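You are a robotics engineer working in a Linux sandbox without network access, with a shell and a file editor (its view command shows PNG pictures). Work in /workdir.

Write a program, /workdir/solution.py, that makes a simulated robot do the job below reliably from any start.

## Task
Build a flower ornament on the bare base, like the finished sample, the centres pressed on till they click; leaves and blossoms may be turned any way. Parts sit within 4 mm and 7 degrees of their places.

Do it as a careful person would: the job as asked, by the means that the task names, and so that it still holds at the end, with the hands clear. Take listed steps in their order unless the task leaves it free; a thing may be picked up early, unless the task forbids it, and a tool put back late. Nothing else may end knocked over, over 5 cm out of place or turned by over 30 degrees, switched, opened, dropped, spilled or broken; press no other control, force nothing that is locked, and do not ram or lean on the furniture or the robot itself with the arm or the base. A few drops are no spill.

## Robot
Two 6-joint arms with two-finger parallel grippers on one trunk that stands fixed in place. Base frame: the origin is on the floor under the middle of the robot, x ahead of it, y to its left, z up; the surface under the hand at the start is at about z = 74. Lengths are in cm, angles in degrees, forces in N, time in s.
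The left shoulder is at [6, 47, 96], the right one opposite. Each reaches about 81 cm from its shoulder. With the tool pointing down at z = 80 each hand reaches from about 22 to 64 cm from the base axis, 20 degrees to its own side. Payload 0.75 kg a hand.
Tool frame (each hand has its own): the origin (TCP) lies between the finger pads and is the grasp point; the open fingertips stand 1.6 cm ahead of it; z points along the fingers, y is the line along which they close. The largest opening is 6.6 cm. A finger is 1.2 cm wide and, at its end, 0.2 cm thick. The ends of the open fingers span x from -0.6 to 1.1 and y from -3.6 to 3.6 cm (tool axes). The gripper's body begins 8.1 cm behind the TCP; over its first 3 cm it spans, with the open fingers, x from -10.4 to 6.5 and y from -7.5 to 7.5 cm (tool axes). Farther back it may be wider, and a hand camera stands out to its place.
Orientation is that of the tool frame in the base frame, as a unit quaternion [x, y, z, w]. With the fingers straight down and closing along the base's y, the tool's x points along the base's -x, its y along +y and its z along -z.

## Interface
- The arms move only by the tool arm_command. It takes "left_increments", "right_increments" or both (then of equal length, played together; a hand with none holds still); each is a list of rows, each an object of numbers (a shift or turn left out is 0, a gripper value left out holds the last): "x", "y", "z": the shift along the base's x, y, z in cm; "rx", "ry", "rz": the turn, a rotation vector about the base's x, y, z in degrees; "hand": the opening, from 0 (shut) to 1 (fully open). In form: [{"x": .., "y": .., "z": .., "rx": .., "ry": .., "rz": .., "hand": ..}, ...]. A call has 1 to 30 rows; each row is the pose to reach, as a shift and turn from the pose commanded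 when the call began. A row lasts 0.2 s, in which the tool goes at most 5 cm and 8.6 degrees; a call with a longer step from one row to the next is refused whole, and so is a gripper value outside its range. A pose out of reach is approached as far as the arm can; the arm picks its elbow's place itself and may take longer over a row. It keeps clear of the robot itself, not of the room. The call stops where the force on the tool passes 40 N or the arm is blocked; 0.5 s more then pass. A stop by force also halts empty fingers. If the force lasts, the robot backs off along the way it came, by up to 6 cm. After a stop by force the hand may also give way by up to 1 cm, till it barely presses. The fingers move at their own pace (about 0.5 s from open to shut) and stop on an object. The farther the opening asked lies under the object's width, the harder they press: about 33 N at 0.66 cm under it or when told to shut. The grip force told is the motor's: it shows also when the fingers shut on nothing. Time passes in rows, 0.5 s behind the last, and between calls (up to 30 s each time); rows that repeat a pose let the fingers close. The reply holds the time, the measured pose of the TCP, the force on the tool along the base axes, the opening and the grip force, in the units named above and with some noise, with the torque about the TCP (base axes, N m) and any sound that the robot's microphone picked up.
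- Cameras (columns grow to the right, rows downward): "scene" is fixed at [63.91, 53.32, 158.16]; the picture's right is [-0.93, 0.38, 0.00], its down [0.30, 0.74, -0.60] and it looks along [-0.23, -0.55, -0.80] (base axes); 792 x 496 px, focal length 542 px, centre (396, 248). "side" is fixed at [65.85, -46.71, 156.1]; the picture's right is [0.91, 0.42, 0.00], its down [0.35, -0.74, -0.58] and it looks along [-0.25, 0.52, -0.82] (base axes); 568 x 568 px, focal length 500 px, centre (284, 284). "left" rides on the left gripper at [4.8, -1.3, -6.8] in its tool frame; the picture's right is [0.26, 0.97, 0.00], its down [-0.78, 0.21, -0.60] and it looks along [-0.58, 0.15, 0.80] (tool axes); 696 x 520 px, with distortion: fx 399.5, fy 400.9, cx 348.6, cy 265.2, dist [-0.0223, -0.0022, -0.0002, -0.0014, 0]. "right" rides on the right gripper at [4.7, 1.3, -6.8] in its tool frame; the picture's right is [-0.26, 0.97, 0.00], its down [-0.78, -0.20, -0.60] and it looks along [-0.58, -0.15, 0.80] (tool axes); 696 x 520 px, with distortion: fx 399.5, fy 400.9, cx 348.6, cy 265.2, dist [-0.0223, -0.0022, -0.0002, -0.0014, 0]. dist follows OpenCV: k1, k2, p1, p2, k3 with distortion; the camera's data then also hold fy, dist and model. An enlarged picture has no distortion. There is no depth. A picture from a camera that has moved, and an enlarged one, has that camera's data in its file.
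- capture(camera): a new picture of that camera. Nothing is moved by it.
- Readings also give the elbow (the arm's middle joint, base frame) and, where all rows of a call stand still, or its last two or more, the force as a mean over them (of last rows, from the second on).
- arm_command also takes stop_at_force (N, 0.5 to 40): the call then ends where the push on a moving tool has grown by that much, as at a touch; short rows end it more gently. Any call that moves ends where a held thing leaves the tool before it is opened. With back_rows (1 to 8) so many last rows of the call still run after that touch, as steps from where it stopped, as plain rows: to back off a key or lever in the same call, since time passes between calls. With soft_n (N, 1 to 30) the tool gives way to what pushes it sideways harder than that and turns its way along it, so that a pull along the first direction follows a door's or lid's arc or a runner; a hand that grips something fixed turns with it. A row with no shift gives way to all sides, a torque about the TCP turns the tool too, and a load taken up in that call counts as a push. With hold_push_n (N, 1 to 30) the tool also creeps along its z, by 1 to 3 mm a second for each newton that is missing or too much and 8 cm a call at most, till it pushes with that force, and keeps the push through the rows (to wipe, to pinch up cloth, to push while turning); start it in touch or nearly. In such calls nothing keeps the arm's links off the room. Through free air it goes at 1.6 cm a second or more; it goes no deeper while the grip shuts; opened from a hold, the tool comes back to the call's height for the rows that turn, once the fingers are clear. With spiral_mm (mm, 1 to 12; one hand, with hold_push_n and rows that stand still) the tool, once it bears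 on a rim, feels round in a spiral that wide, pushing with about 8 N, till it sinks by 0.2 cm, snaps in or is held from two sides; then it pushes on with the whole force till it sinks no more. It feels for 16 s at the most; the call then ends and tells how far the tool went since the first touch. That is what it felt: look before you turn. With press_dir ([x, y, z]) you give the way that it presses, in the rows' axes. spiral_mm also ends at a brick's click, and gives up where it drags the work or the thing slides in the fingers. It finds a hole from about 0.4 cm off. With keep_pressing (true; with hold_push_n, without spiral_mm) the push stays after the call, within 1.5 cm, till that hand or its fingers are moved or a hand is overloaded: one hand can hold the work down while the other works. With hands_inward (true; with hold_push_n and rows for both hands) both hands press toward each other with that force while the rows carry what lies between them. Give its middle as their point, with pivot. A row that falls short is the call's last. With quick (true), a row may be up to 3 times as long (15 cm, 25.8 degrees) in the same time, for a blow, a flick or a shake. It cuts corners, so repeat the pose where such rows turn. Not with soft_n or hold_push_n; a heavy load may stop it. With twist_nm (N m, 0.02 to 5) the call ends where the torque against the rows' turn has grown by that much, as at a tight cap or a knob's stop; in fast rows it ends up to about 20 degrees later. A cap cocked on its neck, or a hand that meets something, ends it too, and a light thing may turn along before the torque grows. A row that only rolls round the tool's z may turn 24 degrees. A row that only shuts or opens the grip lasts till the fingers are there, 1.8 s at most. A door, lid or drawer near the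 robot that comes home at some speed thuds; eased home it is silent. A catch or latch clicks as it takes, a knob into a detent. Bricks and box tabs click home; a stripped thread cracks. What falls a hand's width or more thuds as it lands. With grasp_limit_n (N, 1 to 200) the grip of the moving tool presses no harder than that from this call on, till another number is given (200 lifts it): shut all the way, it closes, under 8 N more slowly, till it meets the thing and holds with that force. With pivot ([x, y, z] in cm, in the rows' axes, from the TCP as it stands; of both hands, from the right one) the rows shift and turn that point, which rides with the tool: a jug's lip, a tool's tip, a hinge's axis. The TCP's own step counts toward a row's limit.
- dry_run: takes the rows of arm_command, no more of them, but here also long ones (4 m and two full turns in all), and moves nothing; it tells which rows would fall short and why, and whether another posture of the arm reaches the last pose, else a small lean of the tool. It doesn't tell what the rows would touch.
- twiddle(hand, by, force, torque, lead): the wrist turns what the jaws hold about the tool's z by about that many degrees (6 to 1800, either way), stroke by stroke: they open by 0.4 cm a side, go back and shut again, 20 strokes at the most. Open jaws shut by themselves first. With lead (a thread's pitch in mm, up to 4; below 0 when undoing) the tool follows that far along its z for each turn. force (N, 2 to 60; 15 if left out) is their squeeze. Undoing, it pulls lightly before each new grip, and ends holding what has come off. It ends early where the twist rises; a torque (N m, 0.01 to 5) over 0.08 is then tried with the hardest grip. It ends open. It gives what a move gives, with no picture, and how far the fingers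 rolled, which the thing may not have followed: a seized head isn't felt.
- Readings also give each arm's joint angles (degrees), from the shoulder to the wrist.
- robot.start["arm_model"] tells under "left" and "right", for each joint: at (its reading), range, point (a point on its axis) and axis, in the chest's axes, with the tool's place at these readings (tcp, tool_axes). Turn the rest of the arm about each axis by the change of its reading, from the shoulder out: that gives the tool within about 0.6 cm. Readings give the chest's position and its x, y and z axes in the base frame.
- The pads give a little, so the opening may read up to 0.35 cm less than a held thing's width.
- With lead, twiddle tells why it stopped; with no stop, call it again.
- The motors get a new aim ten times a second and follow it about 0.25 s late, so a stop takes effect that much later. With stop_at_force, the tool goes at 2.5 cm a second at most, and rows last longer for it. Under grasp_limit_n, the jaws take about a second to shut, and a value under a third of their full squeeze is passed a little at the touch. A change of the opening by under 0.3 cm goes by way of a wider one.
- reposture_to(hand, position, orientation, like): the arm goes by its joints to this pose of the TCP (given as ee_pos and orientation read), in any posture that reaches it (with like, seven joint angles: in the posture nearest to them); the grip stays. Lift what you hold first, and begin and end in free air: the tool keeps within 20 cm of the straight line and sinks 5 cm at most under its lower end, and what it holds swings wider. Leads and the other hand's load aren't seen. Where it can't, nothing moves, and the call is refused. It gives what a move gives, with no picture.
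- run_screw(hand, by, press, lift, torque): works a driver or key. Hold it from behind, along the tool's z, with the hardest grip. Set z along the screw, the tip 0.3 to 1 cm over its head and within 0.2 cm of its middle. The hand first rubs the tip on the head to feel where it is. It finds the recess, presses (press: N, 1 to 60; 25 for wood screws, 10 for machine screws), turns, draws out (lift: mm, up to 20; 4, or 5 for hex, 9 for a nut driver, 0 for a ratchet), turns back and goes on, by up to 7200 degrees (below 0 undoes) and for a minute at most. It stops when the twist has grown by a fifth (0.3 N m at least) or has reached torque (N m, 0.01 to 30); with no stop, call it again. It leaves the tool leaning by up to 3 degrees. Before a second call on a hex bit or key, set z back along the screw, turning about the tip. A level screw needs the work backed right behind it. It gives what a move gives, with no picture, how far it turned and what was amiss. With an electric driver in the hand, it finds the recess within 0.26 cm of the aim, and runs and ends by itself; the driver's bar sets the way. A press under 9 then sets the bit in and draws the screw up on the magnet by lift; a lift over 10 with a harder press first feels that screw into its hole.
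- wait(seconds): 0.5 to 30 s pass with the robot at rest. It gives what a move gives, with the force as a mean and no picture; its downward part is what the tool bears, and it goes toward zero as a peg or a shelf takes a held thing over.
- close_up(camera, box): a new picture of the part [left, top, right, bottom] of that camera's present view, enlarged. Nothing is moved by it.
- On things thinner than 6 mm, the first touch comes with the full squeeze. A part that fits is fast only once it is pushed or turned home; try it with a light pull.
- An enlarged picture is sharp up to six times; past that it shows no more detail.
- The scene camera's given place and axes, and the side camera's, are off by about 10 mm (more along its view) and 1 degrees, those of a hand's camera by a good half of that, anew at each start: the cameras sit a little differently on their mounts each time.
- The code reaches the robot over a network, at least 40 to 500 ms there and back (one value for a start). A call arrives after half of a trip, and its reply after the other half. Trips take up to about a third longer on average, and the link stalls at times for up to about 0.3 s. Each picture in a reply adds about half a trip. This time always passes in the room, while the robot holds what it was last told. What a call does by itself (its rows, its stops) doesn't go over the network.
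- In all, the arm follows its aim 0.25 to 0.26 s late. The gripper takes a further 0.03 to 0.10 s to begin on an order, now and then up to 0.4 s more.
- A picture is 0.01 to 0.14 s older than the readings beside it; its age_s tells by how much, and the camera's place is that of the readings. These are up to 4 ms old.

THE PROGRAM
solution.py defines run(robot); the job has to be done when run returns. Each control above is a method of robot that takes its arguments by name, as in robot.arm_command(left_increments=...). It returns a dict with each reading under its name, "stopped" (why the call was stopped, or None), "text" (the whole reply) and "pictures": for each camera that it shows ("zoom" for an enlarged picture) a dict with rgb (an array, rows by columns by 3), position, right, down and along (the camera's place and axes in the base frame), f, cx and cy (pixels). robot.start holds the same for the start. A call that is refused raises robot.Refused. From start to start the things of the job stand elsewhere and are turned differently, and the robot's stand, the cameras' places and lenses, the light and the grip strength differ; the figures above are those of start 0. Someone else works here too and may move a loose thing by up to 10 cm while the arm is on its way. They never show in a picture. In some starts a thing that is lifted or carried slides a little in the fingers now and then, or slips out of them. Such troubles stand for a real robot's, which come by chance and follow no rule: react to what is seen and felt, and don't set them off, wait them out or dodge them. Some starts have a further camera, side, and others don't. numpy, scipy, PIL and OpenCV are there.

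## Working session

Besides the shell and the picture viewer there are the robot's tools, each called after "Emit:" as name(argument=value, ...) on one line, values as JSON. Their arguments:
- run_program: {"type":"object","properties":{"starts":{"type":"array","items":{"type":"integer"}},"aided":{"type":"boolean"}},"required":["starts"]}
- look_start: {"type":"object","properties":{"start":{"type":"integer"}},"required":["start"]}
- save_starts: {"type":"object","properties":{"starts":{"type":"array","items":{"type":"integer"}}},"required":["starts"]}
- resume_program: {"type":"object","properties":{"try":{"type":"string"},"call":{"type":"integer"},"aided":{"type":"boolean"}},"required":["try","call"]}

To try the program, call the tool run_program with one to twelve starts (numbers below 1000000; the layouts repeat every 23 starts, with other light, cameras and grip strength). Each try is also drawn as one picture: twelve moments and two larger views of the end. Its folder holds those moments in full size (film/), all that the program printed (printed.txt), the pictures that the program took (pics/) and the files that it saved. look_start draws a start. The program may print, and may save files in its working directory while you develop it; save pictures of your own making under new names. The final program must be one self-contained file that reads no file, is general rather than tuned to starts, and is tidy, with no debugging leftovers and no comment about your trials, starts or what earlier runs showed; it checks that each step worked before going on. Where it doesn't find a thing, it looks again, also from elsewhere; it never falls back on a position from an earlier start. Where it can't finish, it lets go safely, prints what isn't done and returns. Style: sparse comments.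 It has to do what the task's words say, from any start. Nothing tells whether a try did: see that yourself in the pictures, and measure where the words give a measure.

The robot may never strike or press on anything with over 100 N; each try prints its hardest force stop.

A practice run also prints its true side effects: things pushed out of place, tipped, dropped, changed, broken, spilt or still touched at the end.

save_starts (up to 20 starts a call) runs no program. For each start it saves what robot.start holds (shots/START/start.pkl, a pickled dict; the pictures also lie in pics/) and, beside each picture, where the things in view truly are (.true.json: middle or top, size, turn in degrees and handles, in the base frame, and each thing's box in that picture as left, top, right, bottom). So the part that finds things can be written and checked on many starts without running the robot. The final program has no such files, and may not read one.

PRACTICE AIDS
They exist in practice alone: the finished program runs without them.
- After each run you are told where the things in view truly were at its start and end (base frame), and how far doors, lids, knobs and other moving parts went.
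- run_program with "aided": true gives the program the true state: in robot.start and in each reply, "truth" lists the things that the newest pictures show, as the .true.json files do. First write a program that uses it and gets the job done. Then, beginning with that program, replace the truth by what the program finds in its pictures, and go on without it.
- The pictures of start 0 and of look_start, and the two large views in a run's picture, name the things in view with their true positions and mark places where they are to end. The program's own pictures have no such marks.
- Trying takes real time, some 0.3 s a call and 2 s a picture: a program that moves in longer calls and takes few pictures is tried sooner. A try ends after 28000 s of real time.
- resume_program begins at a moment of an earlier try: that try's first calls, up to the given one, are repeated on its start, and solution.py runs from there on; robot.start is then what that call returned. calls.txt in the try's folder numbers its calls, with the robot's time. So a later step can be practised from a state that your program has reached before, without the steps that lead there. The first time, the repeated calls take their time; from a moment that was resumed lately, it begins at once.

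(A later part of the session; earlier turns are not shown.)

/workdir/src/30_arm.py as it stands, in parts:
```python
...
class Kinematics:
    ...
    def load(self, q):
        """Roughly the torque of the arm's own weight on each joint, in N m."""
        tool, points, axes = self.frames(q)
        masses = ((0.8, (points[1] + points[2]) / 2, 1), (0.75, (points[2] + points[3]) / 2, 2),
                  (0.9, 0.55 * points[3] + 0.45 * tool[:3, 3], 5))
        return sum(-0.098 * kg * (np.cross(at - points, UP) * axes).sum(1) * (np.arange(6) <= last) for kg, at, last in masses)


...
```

```bash
cd /workdir && cat src/10_shapes.py src/50_finding.py; cat t29.py t26.py t13.py t3.py dev.py
```

```text
# ---------------------------------------------------------------- the kit, in cm

class Shape:
    """Convex pieces and hole rims. rough: how far the thing strays from them; grain: step of a search;
    balls and block: stand-ins for keeping clear of it; halo: how much more than itself it is taken to hide."""

    def __init__(self, pieces, holes=(), balls=(), block=None, rough=0.02, grain=0.12, halo=0.1, exact_from=-np.inf):
        self.pieces, self.holes, self.block = [np.asarray(p, float) for p in pieces], list(holes), block
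        self.balls = np.array(balls, float).reshape(-1, 4) if block is None else top_edge(*block)
        self.rough, self.grain, self.halo, self.exact_from = rough, grain, halo, exact_from
        self.cloud = np.vstack([p[::1 + len(p) // 40] for p in self.pieces])
        self.middle = (self.cloud.min(0) + self.cloud.max(0)) / 2
        self.radius = np.linalg.norm(self.cloud - self.middle, axis=1).max()
        self.faces = [np.unique(ConvexHull(p).equations.round(4), axis=0) for p in self.pieces]


def ring(radius, z, x=0.0, y=0.0, n=32):
    a = np.arange(n) * 2 * np.pi / n
    return np.column_stack([x + radius * np.cos(a), y + radius * np.sin(a), np.full(n, z)])


def lathe(*profile):
    return np.vstack([ring(r, z) for r, z in profile])


def square(side, z):
    return np.array([(x * side / 2, y * side / 2, z) for x in (-1, 1) for y in (-1, 1)])


def arc(x, y, a, b, first, last, n):
    t = np.radians(np.linspace(first, last, n))
    return np.column_stack([x + a * np.cos(t), y + b * np.sin(t)])


def slab(length, width, height):
    a = np.linspace(-0.5, 0.5, 15)
    rim = [(u * length, v * width) for u in a for v in (-0.5, 0.5)] + [(v * length, u * width) for u in a for v in (-0.5, 0.5)]
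    return np.array([(x, y, z) for x, y in rim for z in (0, height)])


def top_edge(length, width, height):
    ends = square(1, height) * [length, width, 1]
    sides = [np.linspace(ends[i], ends[j], int(flat(ends[i] - ends[j]) / 1.2) + 2) for i, j in ((0, 1), (1, 3), (3, 2), (2, 0))]
    return np.pad(np.vstack(sides), ((0, 0), (0, 1)))


def pillow(border, *levels):
    """A flat convex piece: its border, counter-clockwise, is drawn in by some way at each height."""
    border = np.asarray(border, float)
    along = np.roll(border, -1, 0) - np.roll(border, 1, 0)
    outward = np.column_stack([along[:, 1], -along[:, 0]]) / np.linalg.norm(along, axis=1)[:, None]
    return np.vstack([np.column_stack([border - inset * outward, np.full(len(border), z)]) for inset, z in levels])


def blossom_shape():
    petal = pillow(np.vstack([arc(1.849, 0, 1.02, 1.128, -108, 108, 17), [(0.8, 0.75), (0, 0), (0.8, -0.75)]]),
                   (0.06, 0), (0, 0.15), (0, 0.84), (0.06, 0.96), (0.25, 1.06))
    rim = np.vstack([ring(2.3, 0.55, n=15), ring(1.2, 0.55, n=6)])
    return Shape([petal @ yawed(72 * k).T for k in range(5)], [ring(0.329, 1.0, n=20)],
                 [(*p, 0.58) for p in rim], rough=0.025)


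def leaf_shape():
    quarter = [(2.843, 0.02), (2.7, 0.166), (2.2, 0.448), (1.5, 0.7), (0.9, 0.914), (0.45, 1.085), (0, 1.152)]
    half = quarter + [(-x, y) for x, y in quarter[-2::-1]]
    return Shape([pillow(half + [(-x, -y) for x, y in half], (0.06, 0), (0, 0.11), (0, 0.8), (0.155, 0.88))],
                 [ring(0.641, 0.942, n=24)], [(x, y, 0.5, 0.55) for x, y in ((0, 0.6), (0, -0.6), (1.2, 0), (-1.2, 0), (2.3, 0), (-2.3, 0))])


def heart_shape():
    lobe = pillow(np.vstack([arc(1.103, 0.638, 1.061, 1.021, -35, 170, 19), [(-0.3, 0), (0, -1.688), (1.331, -0.609)]]),
                  (0.05, 0), (0, 0.11), (0, 0.99), (0.05, 1.1), (0.25, 1.15))
    tip = pillow([(0.03, -1.88), (0.45, -1.28), (-0.45, -1.28), (-0.03, -1.88)], (0.05, 0.02), (0, 0.11), (0, 0.99), (0.1, 1.09))
    return Shape([lobe, lobe * [-1, 1, 1], tip], [square(0.866, 1.145)],
                 [(s * x, y, 0.6, 0.6) for x, y in ((1.55, 0.6), (0.9, 1.05), (0.9, -0.3), (0.1, -1.25)) for s in (1, -1)])


def stem_shape(length):
    collar, shoulder = length - COLLAR, length - SHOULDER
    return Shape([lathe((0.5, 0), (0.584, 0.09), (0.584, collar - 0.3)),
                  lathe((0.584, collar - 0.59), (0.883, collar - 0.3), (0.883, collar)),
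                  lathe((0.584, collar), (0.584, shoulder - 0.085), (0.5, shoulder)),
                  lathe((0.286, shoulder), (0.286, length - 0.095), (0.19, length))],
                 balls=[(0, 0, z, 0.6) for z in np.linspace(0.6, length - 0.6, int(length))] + [(0, 0, collar - 0.2, 0.9)],
                 rough=0.012, grain=0.08)


@functools.lru_cache(64)
def gripper(opening):
    """Both fingers in the tool frame; only their last 3.5 cm are exact."""
    tip = np.array([(0.92, 0.01, 1.66), (-0.08, 0.01, 1.66), (0.92, 0.15, 1.66), (-0.08, 0.15, 1.66),
                    (1.82, 0.45, -3), (-1.79, 0.47, -3), (1.82, 2.22, -3), (-1.79, 1.6, -3)])
    root = np.array([(x, y, z) for x, z in ((1.7, -2.3), (2.9, -3.8), (3.1, -5.5), (-1.6, -2.5), (-2.7, -5.5))
                     for y in (0.45 - 0.09 * (z + 3), 2.2 - 0.3 * (z + 3))])
    return Shape([piece * [1, side, 1] + [0, side * opening / 2, 0] for piece in (tip, root) for side in (1, -1)],
                 rough=0.012, grain=0.06, exact_from=-1.8)


def hand_boxes(opening, side):
    """The hand as boxes in the tool frame, fingertips first: low corner, high corner, and how much each is padded."""
    y, eye, boxes = opening / 2, 1.35 * side, []
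    for x0, x1, y0, y1, z0, z1, pad in ((-0.3, 1.0, 0, 0.45, 0.9, 1.6, 0), (-0.65, 1.15, 0.05, 0.8, 0, 0.9, 0), (-1.05, 1.35, 0.15, 1.2, -1, 0, 0.05),
                                        (-1.5, 1.6, 0.25, 1.6, -2.2, -1, 0.1), (-1.9, 1.9, 0.35, 2.0, -3.4, -2.2, 0.1),
                                        (-2.4, 2.25, 0.45, 2.3, -4.5, -3.4, 0.1), (-2.6, 2.6, 0.45, 2.4, -7.3, -4.5, 0.1)):
        boxes += [(x0, y + y0, z0, x1, y + y1, z1, pad), (x0, -y - y1, z0, x1, -y - y0, z1, pad)]
    boxes += [(-2.2, -7.5, -10, 2, 7.5, -7.4, 0.4), (-10.4, -2.4, -13, -3, 2.4, -9.3, 0.6), (-2.8, -3, -23, 2.8, 3, -11, 0.7),
              (-3, -4.5, -12.5, 3.3, 4.5, -9, 0.4), (2, eye - 0.5, -8.4, 4.5, eye + 0.5, -7.7, 0.3), (5.4, eye - 0.4, -7.6, 5.4, eye + 0.4, -7.6, 1.35)]
    boxes = np.array(boxes, float)
    return boxes[:, :3], boxes[:, 3:6], boxes[:, 6]


def corners(low, high):
    return np.where((np.arange(8)[:, None] >> np.arange(3)) % 2, high[..., None, :], low[..., None, :])


# hue from, hue to, saturation where it begins to count and where it counts fully
COLOURS = {"clay": (8, 27, 0.28, 0.42), "green": (72, 140, 0.16, 0.28), "pink": (322, 356, 0.12, 0.24),
           "blue": (195, 222, 0.18, 0.32), "purple": (262, 305, 0.12, 0.24), "red": (345, 368, 0.35, 0.52),
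           "orange": (20, 38, 0.50, 0.64), "yellow": (36, 60, 0.40, 0.58), "wood": (28, 52, 0.18, 0.32)}

BASE_TOP, FOOT, PEG_TOP = 3.0, 0.9, 4.2
COLLAR, SHOULDER, BLOSSOM_HEIGHT = 4.86, 1.89, 1.04
# as on the sample: the hole in the base, the stem's length and the blossom's colour; the peg and its heart
FLOWERS = [((3.5, 2.3), 9.6, "white"), ((-10.5, 2.3), 11.6, "pink"), ((10.5, 2.7), 13.6, "purple"), ((-3.5, 2.7), 15.6, "blue")]
HEARTS = [((-7.0, -2.27), "red"), ((7.0, -2.27), "orange")]

BASE = Shape([slab(28, 10.6, BASE_TOP)], [ring(0.64, BASE_TOP, *hole) for hole, _, _ in FLOWERS],
             block=(28, 10.6, BASE_TOP), rough=0.015, grain=0.3, halo=-0.02)
PEG = Shape([np.vstack([square(0.8, 0), square(0.8, 1.11), square(0.62, PEG_TOP - BASE_TOP)])], balls=[(0, 0, 0.7, 0.6)],
            rough=0.012, grain=0.08, exact_from=0.1)
RACK = Shape([slab(21.6, 4.3, BASE_TOP)], block=(22, 4.7, BASE_TOP), halo=0.15)
SOCKET = Shape([slab(5.4, 5.4, BASE_TOP)], halo=0.15)
STAND = Shape([slab(36, 120, 6)], block=(36, 120, 6.1))
PALM = Shape(corners(*hand_boxes(0, 0)[:2])[14:17], halo=0.3)
LINK = Shape([square(7, -3).tolist() + square(7, 33).tolist()])
LENGTHS = [length for _, length, _ in FLOWERS]
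SHAPES = {**{length: stem_shape(length) for length in LENGTHS}, "blossom": blossom_shape(), "leaf": leaf_shape(), "heart": heart_shape(),
          "centre": Shape([lathe((0.861, 0), (0.941, 0.074), (0.938, 0.851), (0.836, 1.148), (0.45, 1.34), (0.1, 1.4))],
                          balls=[(0, 0, 0.6, 0.95)], grain=0.08)}
# after how many degrees each kind looks the same again; 0 for the round ones
PERIOD = {"blossom": 72, "leaf": 180, "heart": 360, "centre": 0, "stem": 0}


# ---------------------------------------------------------------- finding things in a view

def table_grid(step, far=78.0):
    x, y = np.meshgrid(np.arange(15, far, step), np.arange(-45, 45, step), indexing="ij")
    return np.stack([x, y, np.full(x.shape, TABLE)], -1)


def laid_out(view, image, points):
    """What a picture shows at a grid of points, and which of them it has in view."""
    uv, depth = view.project(points)
    seen = view.inside(uv, 2) & (depth > 3)
    return pick_pixels(image, uv) * seen, seen


def peaks(score, least, apart, most):
    score, found = score.copy(), []
    while len(found) < most and score.max() > least:
        i, j = np.unravel_index(np.argmax(score), score.shape)
        found.append((i, j))
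        cv2.circle(score, (int(j), int(i)), int(apart), -1.0, -1)
    return found


def frame_mean(values, seen, inner, outer):
    """The mean of what is seen between two squares round each cell, with these half widths in cells."""
    def total(layer, half):
        return cv2.boxFilter(np.float32(layer), -1, (2 * half + 1,) * 2, normalize=False, borderType=cv2.BORDER_CONSTANT) if half else 0
    area = (2 * outer + 1) ** 2 - (inner > 0) * (2 * inner + 1) ** 2
    return (total(values * seen, outer) - total(values * seen, inner)) / np.maximum(total(seen, outer) - total(seen, inner), 0.5 * area)


def bar_guesses(view, colour, length, width, height):
    """Rough poses of the long things of this colour and size that lie in a view, clear of its blockers."""
    step = 0.5 if width > 4 else 0.25
    grid, n = table_grid(step, 98) + 0.65 * height * UP, int((length / 2 + 4) / step)
    like = laid_out(view, view.likeness(colour), grid)[0]
    eye, lit = view.camera.T[:3, 3], like > 0.2
    like[lit] *= ~hidden(view, None, grid[lit] + (eye - grid[lit]) * BASE_TOP / (eye[2] - TABLE))
    around, yaws, scores = np.moveaxis(np.mgrid[-n:n + 1, -n:n + 1], 0, -1) * step, np.arange(0, 180, 5), []
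    for yaw in yaws:
        out = (np.abs(around @ yawed(yaw)[:2, :2]) - [length / 2, width / 2]).max(-1)
        top, rim = out < 0, (out > 2 * step) & (out < 6 * step)
        scores.append(cv2.filter2D(like, -1, np.float32(top / top.sum() - 0.7 * rim / rim.sum()), borderType=cv2.BORDER_CONSTANT))
    best, score, found = np.argmax(scores, 0), np.max(scores, 0), []
    while score.max() > 0.25 and len(found) < 3:
        k = np.unravel_index(np.argmax(score), score.shape)
        found.append(pose([*grid[k][:2], TABLE], yawed(yaws[best[k]])))
        score[np.all(np.abs(apply(inverse(found[-1]), grid)[..., :2]) < [0.85 * length, max(width, 3)], -1)] = 0
    return found


def slab_guesses(view):
    view = copy.copy(view)
    view.blockers = []
    return bar_guesses(view, "clay", *BASE.block)


def on_table(T):
    return pose([*T[:2, 3], TABLE], yawed(heading(T[:3, 0])))


def colour_at(view, image, points):
    values, seen = laid_out(view, image, np.asarray(points)[None])
    return float(values.sum() / max(seen.sum(), 1))


def hole_darkness(view, T):
    spots = np.vstack([ring(0.25, BASE_TOP, *hole, n=6) for hole, _, _ in FLOWERS])
    return -colour_at(view, np.log(view.rgb.max(2) + 0.02), apply(T, spots))


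def bloom(view, T):
    """How much of the finished flowers shows on a slab at this pose."""
    return np.mean([colour_at(view, view.likeness(colour), apply(T, ring(1.9, FOOT + length - 1, *hole)))
                    for hole, length, colour in FLOWERS if colour != "white"])


def spots_of(view, kind, colour, length):
    """Poses on the table where the colour stands out in a patch of the part's size."""
    if length:
        return bar_guesses(view, colour, length, 1.2, 1.1)
    inner, outer = {"blossom": (7, 13), "leaf": (4, 11), "heart": (5, 11), "centre": (2, 7)}[kind]
    grid = table_grid(0.25) + 0.7 * UP
    like, seen = laid_out(view, view.likeness(colour), grid)
    rays = grid - view.camera.T[:3, 3]
    far = np.linalg.norm(rays, axis=2)
    seen &= (rays[..., 2] < -0.3 * far) & (view.f > 4 * far)

    def contrast(layer):
        return frame_mean(layer, seen, 0, inner) - frame_mean(layer, seen, outer, outer + 3)

    if colour == "white":
        light = np.log(laid_out(view, view.rgb.min(2), grid)[0] + 0.02) + 0.7
        lit_around = np.max([np.roll(frame_mean(light, seen, 0, 3), np.int32(17 * toward(a)[:2]), (0, 1)) for a in range(0, 360, 45)], 0)
        score = (frame_mean(like, seen, 0, inner) > 0.4) * (1.5 * contrast(light) + frame_mean(light, seen, 0, inner) - lit_around)
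    else:
        score = contrast(like)
    return [pose(grid[k] - 0.7 * UP) for k in peaks(score * seen, 0.33, outer, 3 if kind == "blossom" else 8)]


def stem_spots(views):
    """Places where most views show something green and upright."""
    grid, votes, count = table_grid(0.25), 0, 0.4
    for view in views:
        levels = [laid_out(view, view.likeness("green"), grid + z * UP) for z in np.linspace(BASE_TOP + 0.5, 8.3, 5)]
        seen = np.all([s for _, s in levels], 0)
        votes, count = votes + seen * np.mean([like for like, _ in levels], 0) ** 2, count + seen
        view.cache.clear()
    return [grid[k] for k in peaks(cv2.GaussianBlur(np.float32(votes / count), (0, 0), 1.5), 0.3, 13, 12)]


def varied(options, count):
    """Of (worth, direction, thing), a few things of high worth whose directions differ."""
    chosen = []
    while options and len(chosen) < count:
        _, taken, best = max(options, key=lambda option: option[0])
        chosen.append(best)
        options = [(worth * (1 - 0.8 * np.exp(-(wrap(side - taken, 180) / 20) ** 2)), side, thing)
                   for worth, side, thing in options if thing is not best]
    return chosen


def views_round(views, spot):
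    """A few views that show a stem at this spot large, and from different sides."""
    options = []
    for view in views:
        uv, depth = view.project(spot + np.outer([BASE_TOP, 16], UP))
        if view.inside(uv, 5).all() and depth.min() > 5:
            options.append((flat(uv[0] - uv[1]) ** 0.5, heading(spot - view.camera.T[:3, 3]), view))
    return varied(options, 5)


def all_turns(part, step=12):
    return np.arange(-PERIOD[part.kind] / 2, PERIOD[part.kind] / 2, step) if PERIOD[part.kind] else (0,)


def mean_agreement(views, body, around=None):
    """The agreement over several views, and the longest stretch of outline that one of them shows."""
    shares, lengths = np.transpose([agreement(view, body, around) for view in views])
    return float(shares @ lengths / (lengths.sum() + 1e-6)), float(lengths.max())


def likelihood(view, part):
    """How sure it is that a view shows this part just here, from 0 to 1."""
    share, length = agreement(view, part)
    if part.kind == "centre":
        top = apply(part.T, np.vstack([ring(0.2, 1.3, n=4), ring(0.7, 1.1, n=8)]))
        share *= ramp(colour_at(view, np.maximum(view.likeness("yellow"), view.likeness("glare")), top), 0.5, 0.9)
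    return share * min(1, length / (4 * part.shape.radius))


def attitudes(kind):
    """How a part may lie after a fall."""
    if kind == "stem":
        return [yawed(end) @ turn([0, np.radians(lean), 0]) for end in (0, 180) for lean in (88, 73, 103)]
    leans, step = ((90,), 15) if kind == "centre" else ((25, 50, 75), 45)
    return [np.eye(3)] + [turn(np.radians(lean) * toward(a)) for lean in leans for a in range(0, 360, step)]


def recognise(view, sort, poses):
    """The part that fits best near one of these poses, with its score; lying flat is taken to be likelier."""
    parts = [Part(*sort, T) for T in poses]
    values = {part: scan(view, part, 1.3, all_turns(part)) - 0.1 * part.awry for part in parts}
    for part in sorted(parts, key=values.get)[-4:]:
        if values[part] > 0.3:
            fit([(view, part)], (0.5, 0.4)[:2 * part.awry] + (0.3, 0.2, 0.12, 0.08))
            px = view.f / view.project(part.middle)[1]
            part.score = likelihood(view, part) * min(1, 0.5 + px / 22) * (1 - 0.07 * part.awry)
    part = max(parts, key=lambda part: part.score)  #D
    log("  spot", part, part.middle, heading(part.T[:3, 0]), angle_between(part.T[:3, 2], UP), view.f / view.project(part.middle)[1], part.score)  #D
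    return max(parts, key=lambda part: part.score)
from dev import *
b,j=upto('025_start45',54)
print(b.base.T[:3,3],heading(b.base.T[:3,0]), 'true',tbase(45)[:3,3],heading(tbase(45)[:3,0]))
p=[p for p in b.parts if p.kind=='centre' and p.T[0,3]>63][0]
print([ (t['name'],t['centre']) for t in truth(45) if 'centre' in t['name']])
for arm in b.arms:
    room=b.room(arm,3.3,[p],alone=True); print(arm.hand, np.degrees(arm.kin.limits[1]), arm.kin.upper, arm.kin.fore, arm.kin.hand)
    for tilt in range(20,60,3):
        row=[]
        for side in (-20,-10,0,10,20):
            ins,w=grasp(p,(radial(arm,p.T[:3,3])+side-heading(p.T[:3,0]),0,0),tilt); q=arm.kin.solve(p.T@ins)
            if q is None: row.append('   ----   '); continue
            row.append('sh%.1f cmd%.1f el%.0f gap%.2f'%(np.degrees(q[1]),np.degrees(arm.command_for(q,0*q)[1]),np.degrees(q[2]-arm.kin.kink),room.clearance(q,True)))
        print(tilt,' | '.join(row))
from t3 import *
import dev
dev.quiet()
ims={}
for s in map(int,sys.argv[1:]):
    b=fake(s); seats=seats_on(b.base); hard=[]
    for p in b.parts:
        if p.length: continue
        seat=next(x for x in seats if x.takes(p)); W=Planner(b,p,seat).takings()
        if not W or W[0].merit<-1.8:
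            w=W[0] if W else None
            if w:
                ins,wd=grasp(p,w.hold,w.tilt); room=b.room(w.arm,opening_for(wd),[p],alone=True); q=w.arm.kin.solve(p.T@ins)
            print(s,p,p.T[:2,3].round(1),'in base',apply(inverse(b.base.T),p.T[:3,3])[:2].round(1),'far %.1f'%min(flat(p.T[:3,3]-a.kin.shoulder) for a in b.arms),
              w and ('%.1f %s hold %d %.1f tilt %d ease %.1f gap %.2f'%(w.merit,w.arm.hand,w.hold[0],w.hold[2],w.tilt,ease(w.arm.kin,q),room.clearance(q,True))),flush=True)
from t3 import *
import dev
dev.quiet()
class FakeJob(Job):
    def move(self,part,way):
        if isinstance(way,Drag):
            self.out.append('DRAG%s%s%d%s:%.1f>'%(part.kind[0],way.arm.hand[0].upper(),way.tilt,way.shift[:2].round(1).tolist(),way.merit)); part.local=shifted(part.local,way.shift); return
        pl=Planner(self.bench,part,way.to); ins,w=pl.grasp(way.hold,way.tilt); yaw=placement(pl.room(way.arm,w,way.to),ins,way.to)[1]
        self.out.append('%s%s%d@%d:%.1f%s'%(part.kind[0],way.arm.hand[0].upper(),way.tilt,way.hold[0],way.merit,'' if way.to in self.seats else '>'))
        part.parent=way.to.host; part.local=way.to.local@pose(R=yawed(yaw)); part.handy=True
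        if way.to in self.seats: part.seat,way.to.part=way.to,part
    def candidates(self,seat):
        P=[p for p in self.bench.parts if seat.takes(p)]
        if not P:
            p=Part(seat.kind,seat.colour,seat.length,seat.local); p.parent=seat.host; p.seat=seat; seat.part=p; self.bench.parts.append(p)
        return P
if __name__=='__main__':
  for s in map(int,sys.argv[1:]):
    b=fake(s); t=time.time(); j=FakeJob(b); j.troubles=(); j.out=[]; j.build()
    print(s,'%.0fs'%(time.time()-t),' '.join(o for o in j.out if '>' in o or float(o.split(':')[1].rstrip('>'))<-2.5),'LEFT',[(str(p),p.T[:2,3].round().tolist()) for p in b.parts if p.seat is None and any(x.part is None and x.takes(p) and (x.after is None or x.after.part) for x in j.seats)],flush=True)
from dev import *
import time,os
def fake(s):
    b=Bench(Mock(s)); b.set_base(tbase(s)); n={'shortest':9.6,'short':11.6,'tall':13.6,'tallest':15.6}
    for a in b.arms:
        q=rest_posture(a); a.q=q; a.read=a.kin.forward(q)
    for t in truth(s):
        w=t['name'].split(); T=pose(t['centre'][:2]+[74],yawed(t['yaw']))
        if 'stem' in w: b.parts.append(Part('stem','green',n[w[0]],shifted(T,FOOT*UP)))
        for k in ('blossom','leaf','heart','centre'):
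            if k in w and t['centre'][2]<76: b.parts.append(Part(k,{'leaf':'green','centre':'yellow'}.get(k,w[0]),None,T))
    b.place_rack([p for p in b.parts if p.length])
    p=b.lenses['scene']; v=View(p,Body(camera_pose(p)),b.gain['scene'])
    G=[max((G,G@pose(R=yawed(180))),key=lambda G:bloom(v,G)) for G in slab_guesses(v)]; G=[g for g in G if g[0,3]>62 and abs(g[1,3])<30]
    if G: b.sample=ornament(G[0])
    d='runs/013_start%d/survey.pkl'%s
    if os.path.exists(d):
        for k,c,l,T,sc in pickle.load(open(d,'rb'))['parts']:
            if k=='centre' and sc>0.55 and T[1,3]>-15 and not b.rivals((k,c,None),T[:3,3]): b.parts.append(Part(k,c,None,T))
    return b
import glob,json,pickle,sys,os
exec(''.join(open(f).read() for f in sorted(glob.glob('/workdir/src/*.py'))))
if 'run' not in globals(): run=None
exec(open('/workdir/devtail.py').read())
_LOG=sys.stdout
from mont import mont
def truth(s):
    T={}
    for k in (s%23,s%23+23):
      for f in glob.glob(f'/workdir/shots/{k}/pics/*.true.json'):
        for t in json.load(open(f))['things']: T[(t['name'],tuple(t['centre']))]=t
    return list(T.values())
def tbase(s):
    t=[t for t in truth(s) if 'base' in t['name']][0]; return pose(t['centre'][:2]+[74],yawed(t['yaw']))
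def u8(im): return np.clip(im*255,0,255).astype(np.uint8)[...,::-1].copy()
def records(d):
    f=open(d+'/rec.pkl','rb'); S=pickle.load(f); L=[]
    while True:
        try: L.append(pickle.load(f))
        except Exception: return S,L
class Replay:
    """Gives back the recorded replies of a run, in order; skips pictures that are not asked for."""
    class Refused(Exception): pass
    def __init__(self,d):
        self.d=d; self.start,self.L=records(d); self.i=0
        F=sorted(glob.glob(d+'/pics/*_zoom.png'),key=lambda f:int(os.path.basename(f).split('_')[0]))
        self.files=dict(zip([i for i,l in enumerate(self.L) if l[0]=='close_up'],F))
    def reply(self,i):
        r=self.L[i][2]; _STATE['calls']=i+1; _STATE['time']=r.get('time',_STATE['time'])
        if r.get('truth'): _STATE['truth']=r['truth']
        return dict(r,pictures={c:dict(p,rgb=cv2.imread(self.files[i])[...,::-1].copy()) for c,p in r['pictures'].items()})
    def __getattr__(self,name):
        def call(**kw):
            while self.L[self.i][0]!=name or self.L[self.i][1].get('camera')!=kw.get('camera'):
                assert self.L[self.i][0]=='close_up',(self.i,self.L[self.i][0],name)
                self.i+=1
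            self.i+=1
            return self.reply(self.i-1)
        return call
class Mock:
    class Refused(Exception): pass
    def __init__(self,s): self.start=pickle.load(open(f'/workdir/shots/{s}/start.pkl','rb'))
def plot(series,w=620,h=400,title=''):
    im=np.full((h,w,3),255,np.uint8); Y=np.concatenate([np.ravel(s) for s in series]); lo,hi=Y.min()-1e-6,Y.max()+1e-6; cols=[(0,0,0),(0,0,220),(0,160,0),(220,0,0),(0,180,220),(200,0,200),(180,180,0),(120,120,120)]
    st=10**np.floor(np.log10((hi-lo)/2))
    for g in np.arange(np.ceil(lo/st)*st,hi,st):
        y=int(h-10-(g-lo)/(hi-lo)*(h-30)); cv2.line(im,(0,y),(w,y),(225,225,225)); cv2.putText(im,'%g'%round(g,4),(2,y),0,.35,(0,0,0))
    for s,c in zip(series,cols):
        p=np.column_stack([np.linspace(30,w-5,len(s)),h-10-(np.array(s)-lo)/(hi-lo)*(h-30)]).astype(np.int32); cv2.polylines(im,[p],False,c,1,cv2.LINE_AA)
        for u in p: cv2.circle(im,tuple(u.tolist()),2,c,-1)
    cv2.putText(im,title,(60,14),0,.5,(0,0,0)); return im
def quiet():
    global _LOG,show
    _LOG=open('/dev/null','w'); show=lambda *a:None
class Stop(BaseException): pass
def upto(d,n):
    """Replays a run of the same code up to a call; gives the bench and the job."""
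    R=Replay('runs/'+d); reply=R.reply
    def limited(i):
        if i>=n: raise Stop
        return reply(i)
    R.reply=limited
    global _LOG,show
    keep=_LOG,show; quiet()
    b=Bench(R); j=None
    try: b.survey(); j=Job(b); j.build()
    except Stop: pass
    _LOG,show=keep
    return b,j
def why(room,q,working=False):
    tool=room.arm.kin.forward(q); local=apply(inverse(tool),room.balls[:,:3]); out=np.maximum(np.abs(local-room.middle)-room.half,0)
    g=np.sqrt((out*out).sum(2))-room.balls[:,3]-room.pad[:,None]; i,k=np.unravel_index(np.argmin(g),g.shape)
    fl=room.over(apply(tool,room.corners)).reshape(-1,8).min(1)-room.pad
    return 'clear %.2f box %d gap %.2f ball %s floor box %d %.2f'%(room.clearance(q,working),i,g.min(),room.balls[k].round(1),8+np.argmin(fl[8:]),fl[8:].min())
```

```bash
cd /workdir && python3 - <<'E'
import pickle
s=pickle.load(open('shots/0/start.pkl','rb')); print(s['arm_model']['left']['range'])
E
cat x8.py; ls runs | tail -20; grep -E "MOVE|FAILED|NO WAY|  !|askew|hooked|dragged|^.*fix" runs/025_start45/log.txt | tail -40; grep -E "MOVE|FAILED|NO WAY|  !|askew|hooked|dragged" runs/025_start30/log.txt | head -30
```

```text
[[-175.0, 175.0], [-104.0, 70.0], [0.0, 0.0], [2.0, 178.0], [-175.0, 175.0], [-105.0, 126.0], [-175.0, 175.0]]


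def run(robot):
    bench = Bench(robot)
    bench.survey()
    for arm in bench.arms:
        # shoulder limit, hand level and high
        az = np.radians(-8 if arm.hand == "left" else 8)
        q = np.array([arm.kin.side * az, np.radians(62), np.radians(40), 0, np.radians(-20), 0])
        log(arm.hand, "clear", bench.room(arm).clearance(q), arm.kin.forward(q)[:3, 3])
        bench.travel(arm, q)
        for sh in (66, 68, 69, 70, 71, 72, 73, 74, 75, 72, 70, 68):
            q2 = q.copy(); q2[1] = np.radians(sh)
            if bench.room(arm).clearance(q2) < 2: log("near"); continue
            try:
                arm.follow([q2], rest=2)
            except (Failed, robot.Refused) as e:
                log("stop", e)
            log(arm.hand, "want", sh, "cmd", np.degrees(arm.command_for(q2, arm.tension)), "read", np.degrees(arm.q), "true", np.degrees(arm.joints), arm.force, _STATE['last']['text'].splitlines()[0][:150])
        bench.park(arm)
    arm = bench.arms[1]
    for tilt in (46, 52):
        best = None
        for x, y, side in itertools.product(np.arange(-12, 13, 2), (7, 8, 9, -7, -8, -9), (0, 20, -20)):
            spot = apply(bench.base.T, [x, y, 0])
            R = tool_axes(radial(arm, spot) + side, tilt)
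            T = pose(spot + 3.5 * UP, R)
            cam = apply(T, [5.4, 1.35 * arm.kin.side, -7.6])
            q = arm.kin.solve(T)
            if ease(arm.kin, q) < -2 or not covers(bench.base, cam, -2.2): continue
            others = balls_of(bench.parts + bench.pegs + bench.sample)
            room = Room(arm, [bench.stand] + bench.parts + bench.pegs + bench.sample + [bench.rack], np.zeros((0, 4)), 2.0)
            low = shifted(T, (TABLE + BASE_TOP + 1.35 - 1.0 - cam[2]) * UP)
            ql = arm.kin.solve(low)
            if ease(arm.kin, ql) < -3: continue
            v = room.clearance(ql, True)
            if best is None or v > best[0]: best = (v, T, cam)
        if best is None or best[0] < 0.2:
            log("no place", tilt, best); continue
        v, T, cam = best
        log("tilt", tilt, v, T[:3, 3], cam)
        T0 = shifted(T, (TABLE + BASE_TOP + 1.35 - cam[2]) * UP)
        bench.travel(arm, arm.kin.solve(shifted(T0, 2.5 * UP)), 2.0)
        view = bench.look(arm)
        for gap in np.arange(0.8, -1.35, -0.15):
            try:
                arm.follow(arm.line(shifted(T0, gap * UP), 0.3), rest=2)
            except Failed as e:
                log("stop", e); break
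            c = apply(arm.T, [5.4, 1.35 * arm.kin.side, -7.6])
            log("gap want %.2f is %.2f tip %.2f" % (gap, c[2] - TABLE - BASE_TOP - 1.35, apply(arm.T, FINGER_ENDS[0])[2] - TABLE), arm.force)
        for name in bench.fixed:
            show("touch", bench.look(name, cam + corners(-8 * np.ones(3), 8 * np.ones(3))), [])
        arm.slide(shifted(arm.T, 4 * UP))
        bench.park(arm)
025_start27
025_start30
025_start32
025_start34
025_start35
025_start40
025_start43
025_start44
025_start45
026_start27
026_start3
026_start45
027_start11
027_start14
027_start16
027_start21
027_start23
027_start27
027_start32
027_start34
[33 48] fix [ 0.27 -0.13  0.39 -1.63 -1.61  0.88  0.02  0.01  0.1   0.04] [-0.55  0.71  0.49] [0.29 0.24 0.27]
[50 78] fix [ 0.77  0.49 -0.59 -1.31 -1.16 -3.92  0.01 -0.03  0.24  0.12] [ 0.09 -0.23 -1.02] [-0.42  0.16 -0.  ]
[53 82] MOVE the red heart [ 67.41 -20.95  73.98] -3.09 right (42, np.float64(-0.39), -0.0) 42 to [ 24. -13.  74.]
[67 133] MOVE the red heart [ 24.06 -13.17  74.  ] -0.14 right (90, np.float64(0.64), -0.0) 26 to the red heart
[91 171] MOVE the orange heart [ 40.83 -19.71  74.  ] -0.46 right (-90, np.float64(-0.64), -0.0) 10 to the orange heart
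[168 300] MOVE the green leaf [ 64.84 -11.21  73.99] -3.79 right (40, 0.0, -1.3) 32 to [ 40. -17.  74.]
[182 349] MOVE the 9.6 cm stem [34.11 10.39 74.78] -0.29 right (96, 0.0, 0.0) 38 to the 9.6 cm stem
[258 465] MOVE the green leaf [ 35.16 -11.01  74.01] -0.01 right (180, 0.0, 0.0) 26 to the leaf on the 9.6 cm stem
[288 520] MOVE the white blossom [ 61.69 -33.78  73.98] -0.01 right (36, -0.57, 0.0) 26 to the blossom on the 9.6 cm stem
[315 556] MOVE the yellow centre [42.58 -4.23 73.98] -0.01 right (48, 0.0, 0.0) 26 to the centre on the 9.6 cm stem
[336 599]   ! right None heard: snap 1.81
[343 606] MOVE the 11.6 cm stem [28.76  9.81 74.75] -0.01 left (84, 0.0, 0.0) 38 to the 11.6 cm stem
[390 688] MOVE the green leaf [ 37.78 -34.72  74.  ] -0.42 right (180, 0.0, 0.0) 37 to the leaf on the 11.6 cm stem
[418 737] MOVE the pink blossom [30.67  0.22 74.05] -0.44 right (180, -0.57, 0.0) 37 to the blossom on the 11.6 cm stem
[445 779] MOVE the yellow centre [56.95  9.23 73.99] -0.46 left (288, 0.0, 0.0) 37 to the centre on the 11.6 cm stem
[470 820]   ! left None heard: snap 1.80
[475 824] MOVE the 13.6 cm stem [44.8  11.59 74.8 ] -0.70 right (84, 0.0, 0.0) 55 to the 13.6 cm stem
[631 1100] MOVE the green leaf [ 34.82 -26.68  74.  ] -0.01 right (180, 0.0, 0.0) 26 to the leaf on the 13.6 cm stem
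[659 1153] MOVE the purple blossom [ 50.02 -30.83  74.01] -0.01 right (108, -0.57, 0.0) 26 to the blossom on the 13.6 cm stem
[685 1194] MOVE the yellow centre [58.29 14.34 73.99] -2.21 left (300, 0.0, 0.0) 26 to [37.  0. 74.]
[699 1228] MOVE the yellow centre [36.87 -0.04 74.  ] -0.01 right (48, 0.0, 0.0) 26 to the centre on the 13.6 cm stem
[737 1301]   ! right None heard: snap 1.81
[741 1306] MOVE the 15.6 cm stem [39.48 11.   74.81] -0.01 right (60, 0.0, 0.0) 38 to the 15.6 cm stem
[769 1357] MOVE the green leaf [ 40.08 -17.03  74.  ] -0.16 right (180, 0.0, 0.0) 32 to the leaf on the 15.6 cm stem
[796 1401] MOVE the blue blossom [ 31.   -19.13  74.02] -0.12 right (288, 0.57, 0.0) 32 to the blossom on the 15.6 cm stem
[820 1439] NO WAY the centre on the 15.6 cm stem [array([64.87, -4.17, 73.99])]
[820 1439] NO WAY the centre on the 15.6 cm stem [array([64.87, -4.17, 73.99])]
[820 1439] NO WAY the centre on the 15.6 cm stem [array([64.87, -4.17, 73.99])]
[102 196] MOVE the red heart [ 45.   -36.83  73.97] -0.03 right (90, np.float64(0.64), -0.0) 26 to the red heart
[126 253] MOVE the orange heart [ 33.09 -18.14  74.  ] -0.30 right (-138, np.float64(0.39), -0.0) 26 to the orange heart
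[214 427] MOVE drag the green leaf [63.07 -5.84 73.99] -3.14 right 101.98 38 [ 0.5  -4.97 -0.  ]
[222 448]   hooked [ 0.04  0.05 -0.07] [-4.7 -3.3  2. ]
[223 452]   dragged [ 0.19 -0.73 -0.1 ] [ 5.   4.3 -0.1]
[225 455] MOVE the white blossom [ 68.19 -20.64  73.99] -2.70 right (36, -0.57, 0.0) 26 to [33.  2. 74.]
[235 481]   ! right stopped in row 8 (right hand): the held thing left the tool; the commanded pose is now the measured one stopped in row 8 (right hand): the held thing left the tool; the commanded pose is now the measured one 0.00
[235 481] FAILED the right arm was stopped: stopped in row 8 (right hand): the held thing left the tool; the commanded pose is now the measured one
[261 522] MOVE drag the green leaf [ 63.08 -10.69  74.  ] -3.11 right 85.37 32 [ 0.09 -2.   -0.  ]
[268 541]   hooked [-0.37 -0.16 -0.47] [0.7 1.3 0.5]
[269 544]   dragged [ 0.31 -0.57 -0.03] [2.3 2.3 1.3]
[271 547] MOVE the white blossom [ 64.31 -20.68  73.98] -2.32 right (36, -0.57, 0.0) 26 to [33.  2. 74.]
[284 578] MOVE drag the green leaf [ 62.73 -12.25  74.01] -2.54 right 74.40 32 [ 0.13 -5.   -0.  ]
[291 595]   hooked [-0.17 -0.05 -0.25] [-3.3 -2.4  1.6]
[292 599]   dragged [ 0.17 -0.74 -0.09] [3.4 3.7 0.6]
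[294 602] MOVE the 9.6 cm stem [40.48 10.12 74.82] -0.25 right (84, 0.0, 0.0) 38 to the 9.6 cm stem
[361 725] MOVE the green leaf [ 40.67 -11.9   73.97] -0.01 right (0, 0.0, 0.0) 26 to the leaf on the 9.6 cm stem
[390 802] MOVE the white blossom [33.14  2.18 74.  ] -0.04 right (72, 0.57, 0.0) 26 to the blossom on the 9.6 cm stem
[413 847] MOVE the yellow centre [27.06  4.53 73.99] -0.03 right (96, 0.0, 0.0) 26 to the centre on the 9.6 cm stem
[434 906]   ! right None heard: snap 1.81
[439 911] MOVE the 11.6 cm stem [35.11 10.35 74.81] -0.01 right (72, 0.0, 0.0) 38 to the 11.6 cm stem
[513 1059] MOVE the green leaf [45.8  17.32 74.  ] -0.90 left (180, 0.0, 0.0) 42 to the leaf on the 11.6 cm stem
[517 1072] FAILED the green leaf is not where it was taken to be
[570 1162] MOVE the green leaf [40.06 18.65 73.99] -0.92 left (180, 0.0, 0.0) 42 to the leaf on the 11.6 cm stem
[596 1220] MOVE the pink blossom [41.46  0.02 74.02] -0.34 right (108, -0.57, 0.0) 32 to the blossom on the 11.6 cm stem
[625 1275] MOVE the yellow centre [63.78 11.28 73.99] -0.68 left (312, 0.0, 0.0) 42 to the centre on the 11.6 cm stem
[646 1320]   ! left None heard: snap 1.77
[651 1325] MOVE the 13.6 cm stem [51.24  9.59 74.81] -0.83 right (72, 0.0, 0.0) 55 to the 13.6 cm stem
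[699 1433] MOVE the green leaf [32.14 -6.17 74.  ] -0.04 right (0, 0.0, 0.0) 19 to the leaf on the 13.6 cm stem
[725 1491] MOVE the purple blossom [ 41.87 -24.17  73.99] -0.01 right (144, 0.57, 0.0) 26 to the blossom on the 13.6 cm stem
```

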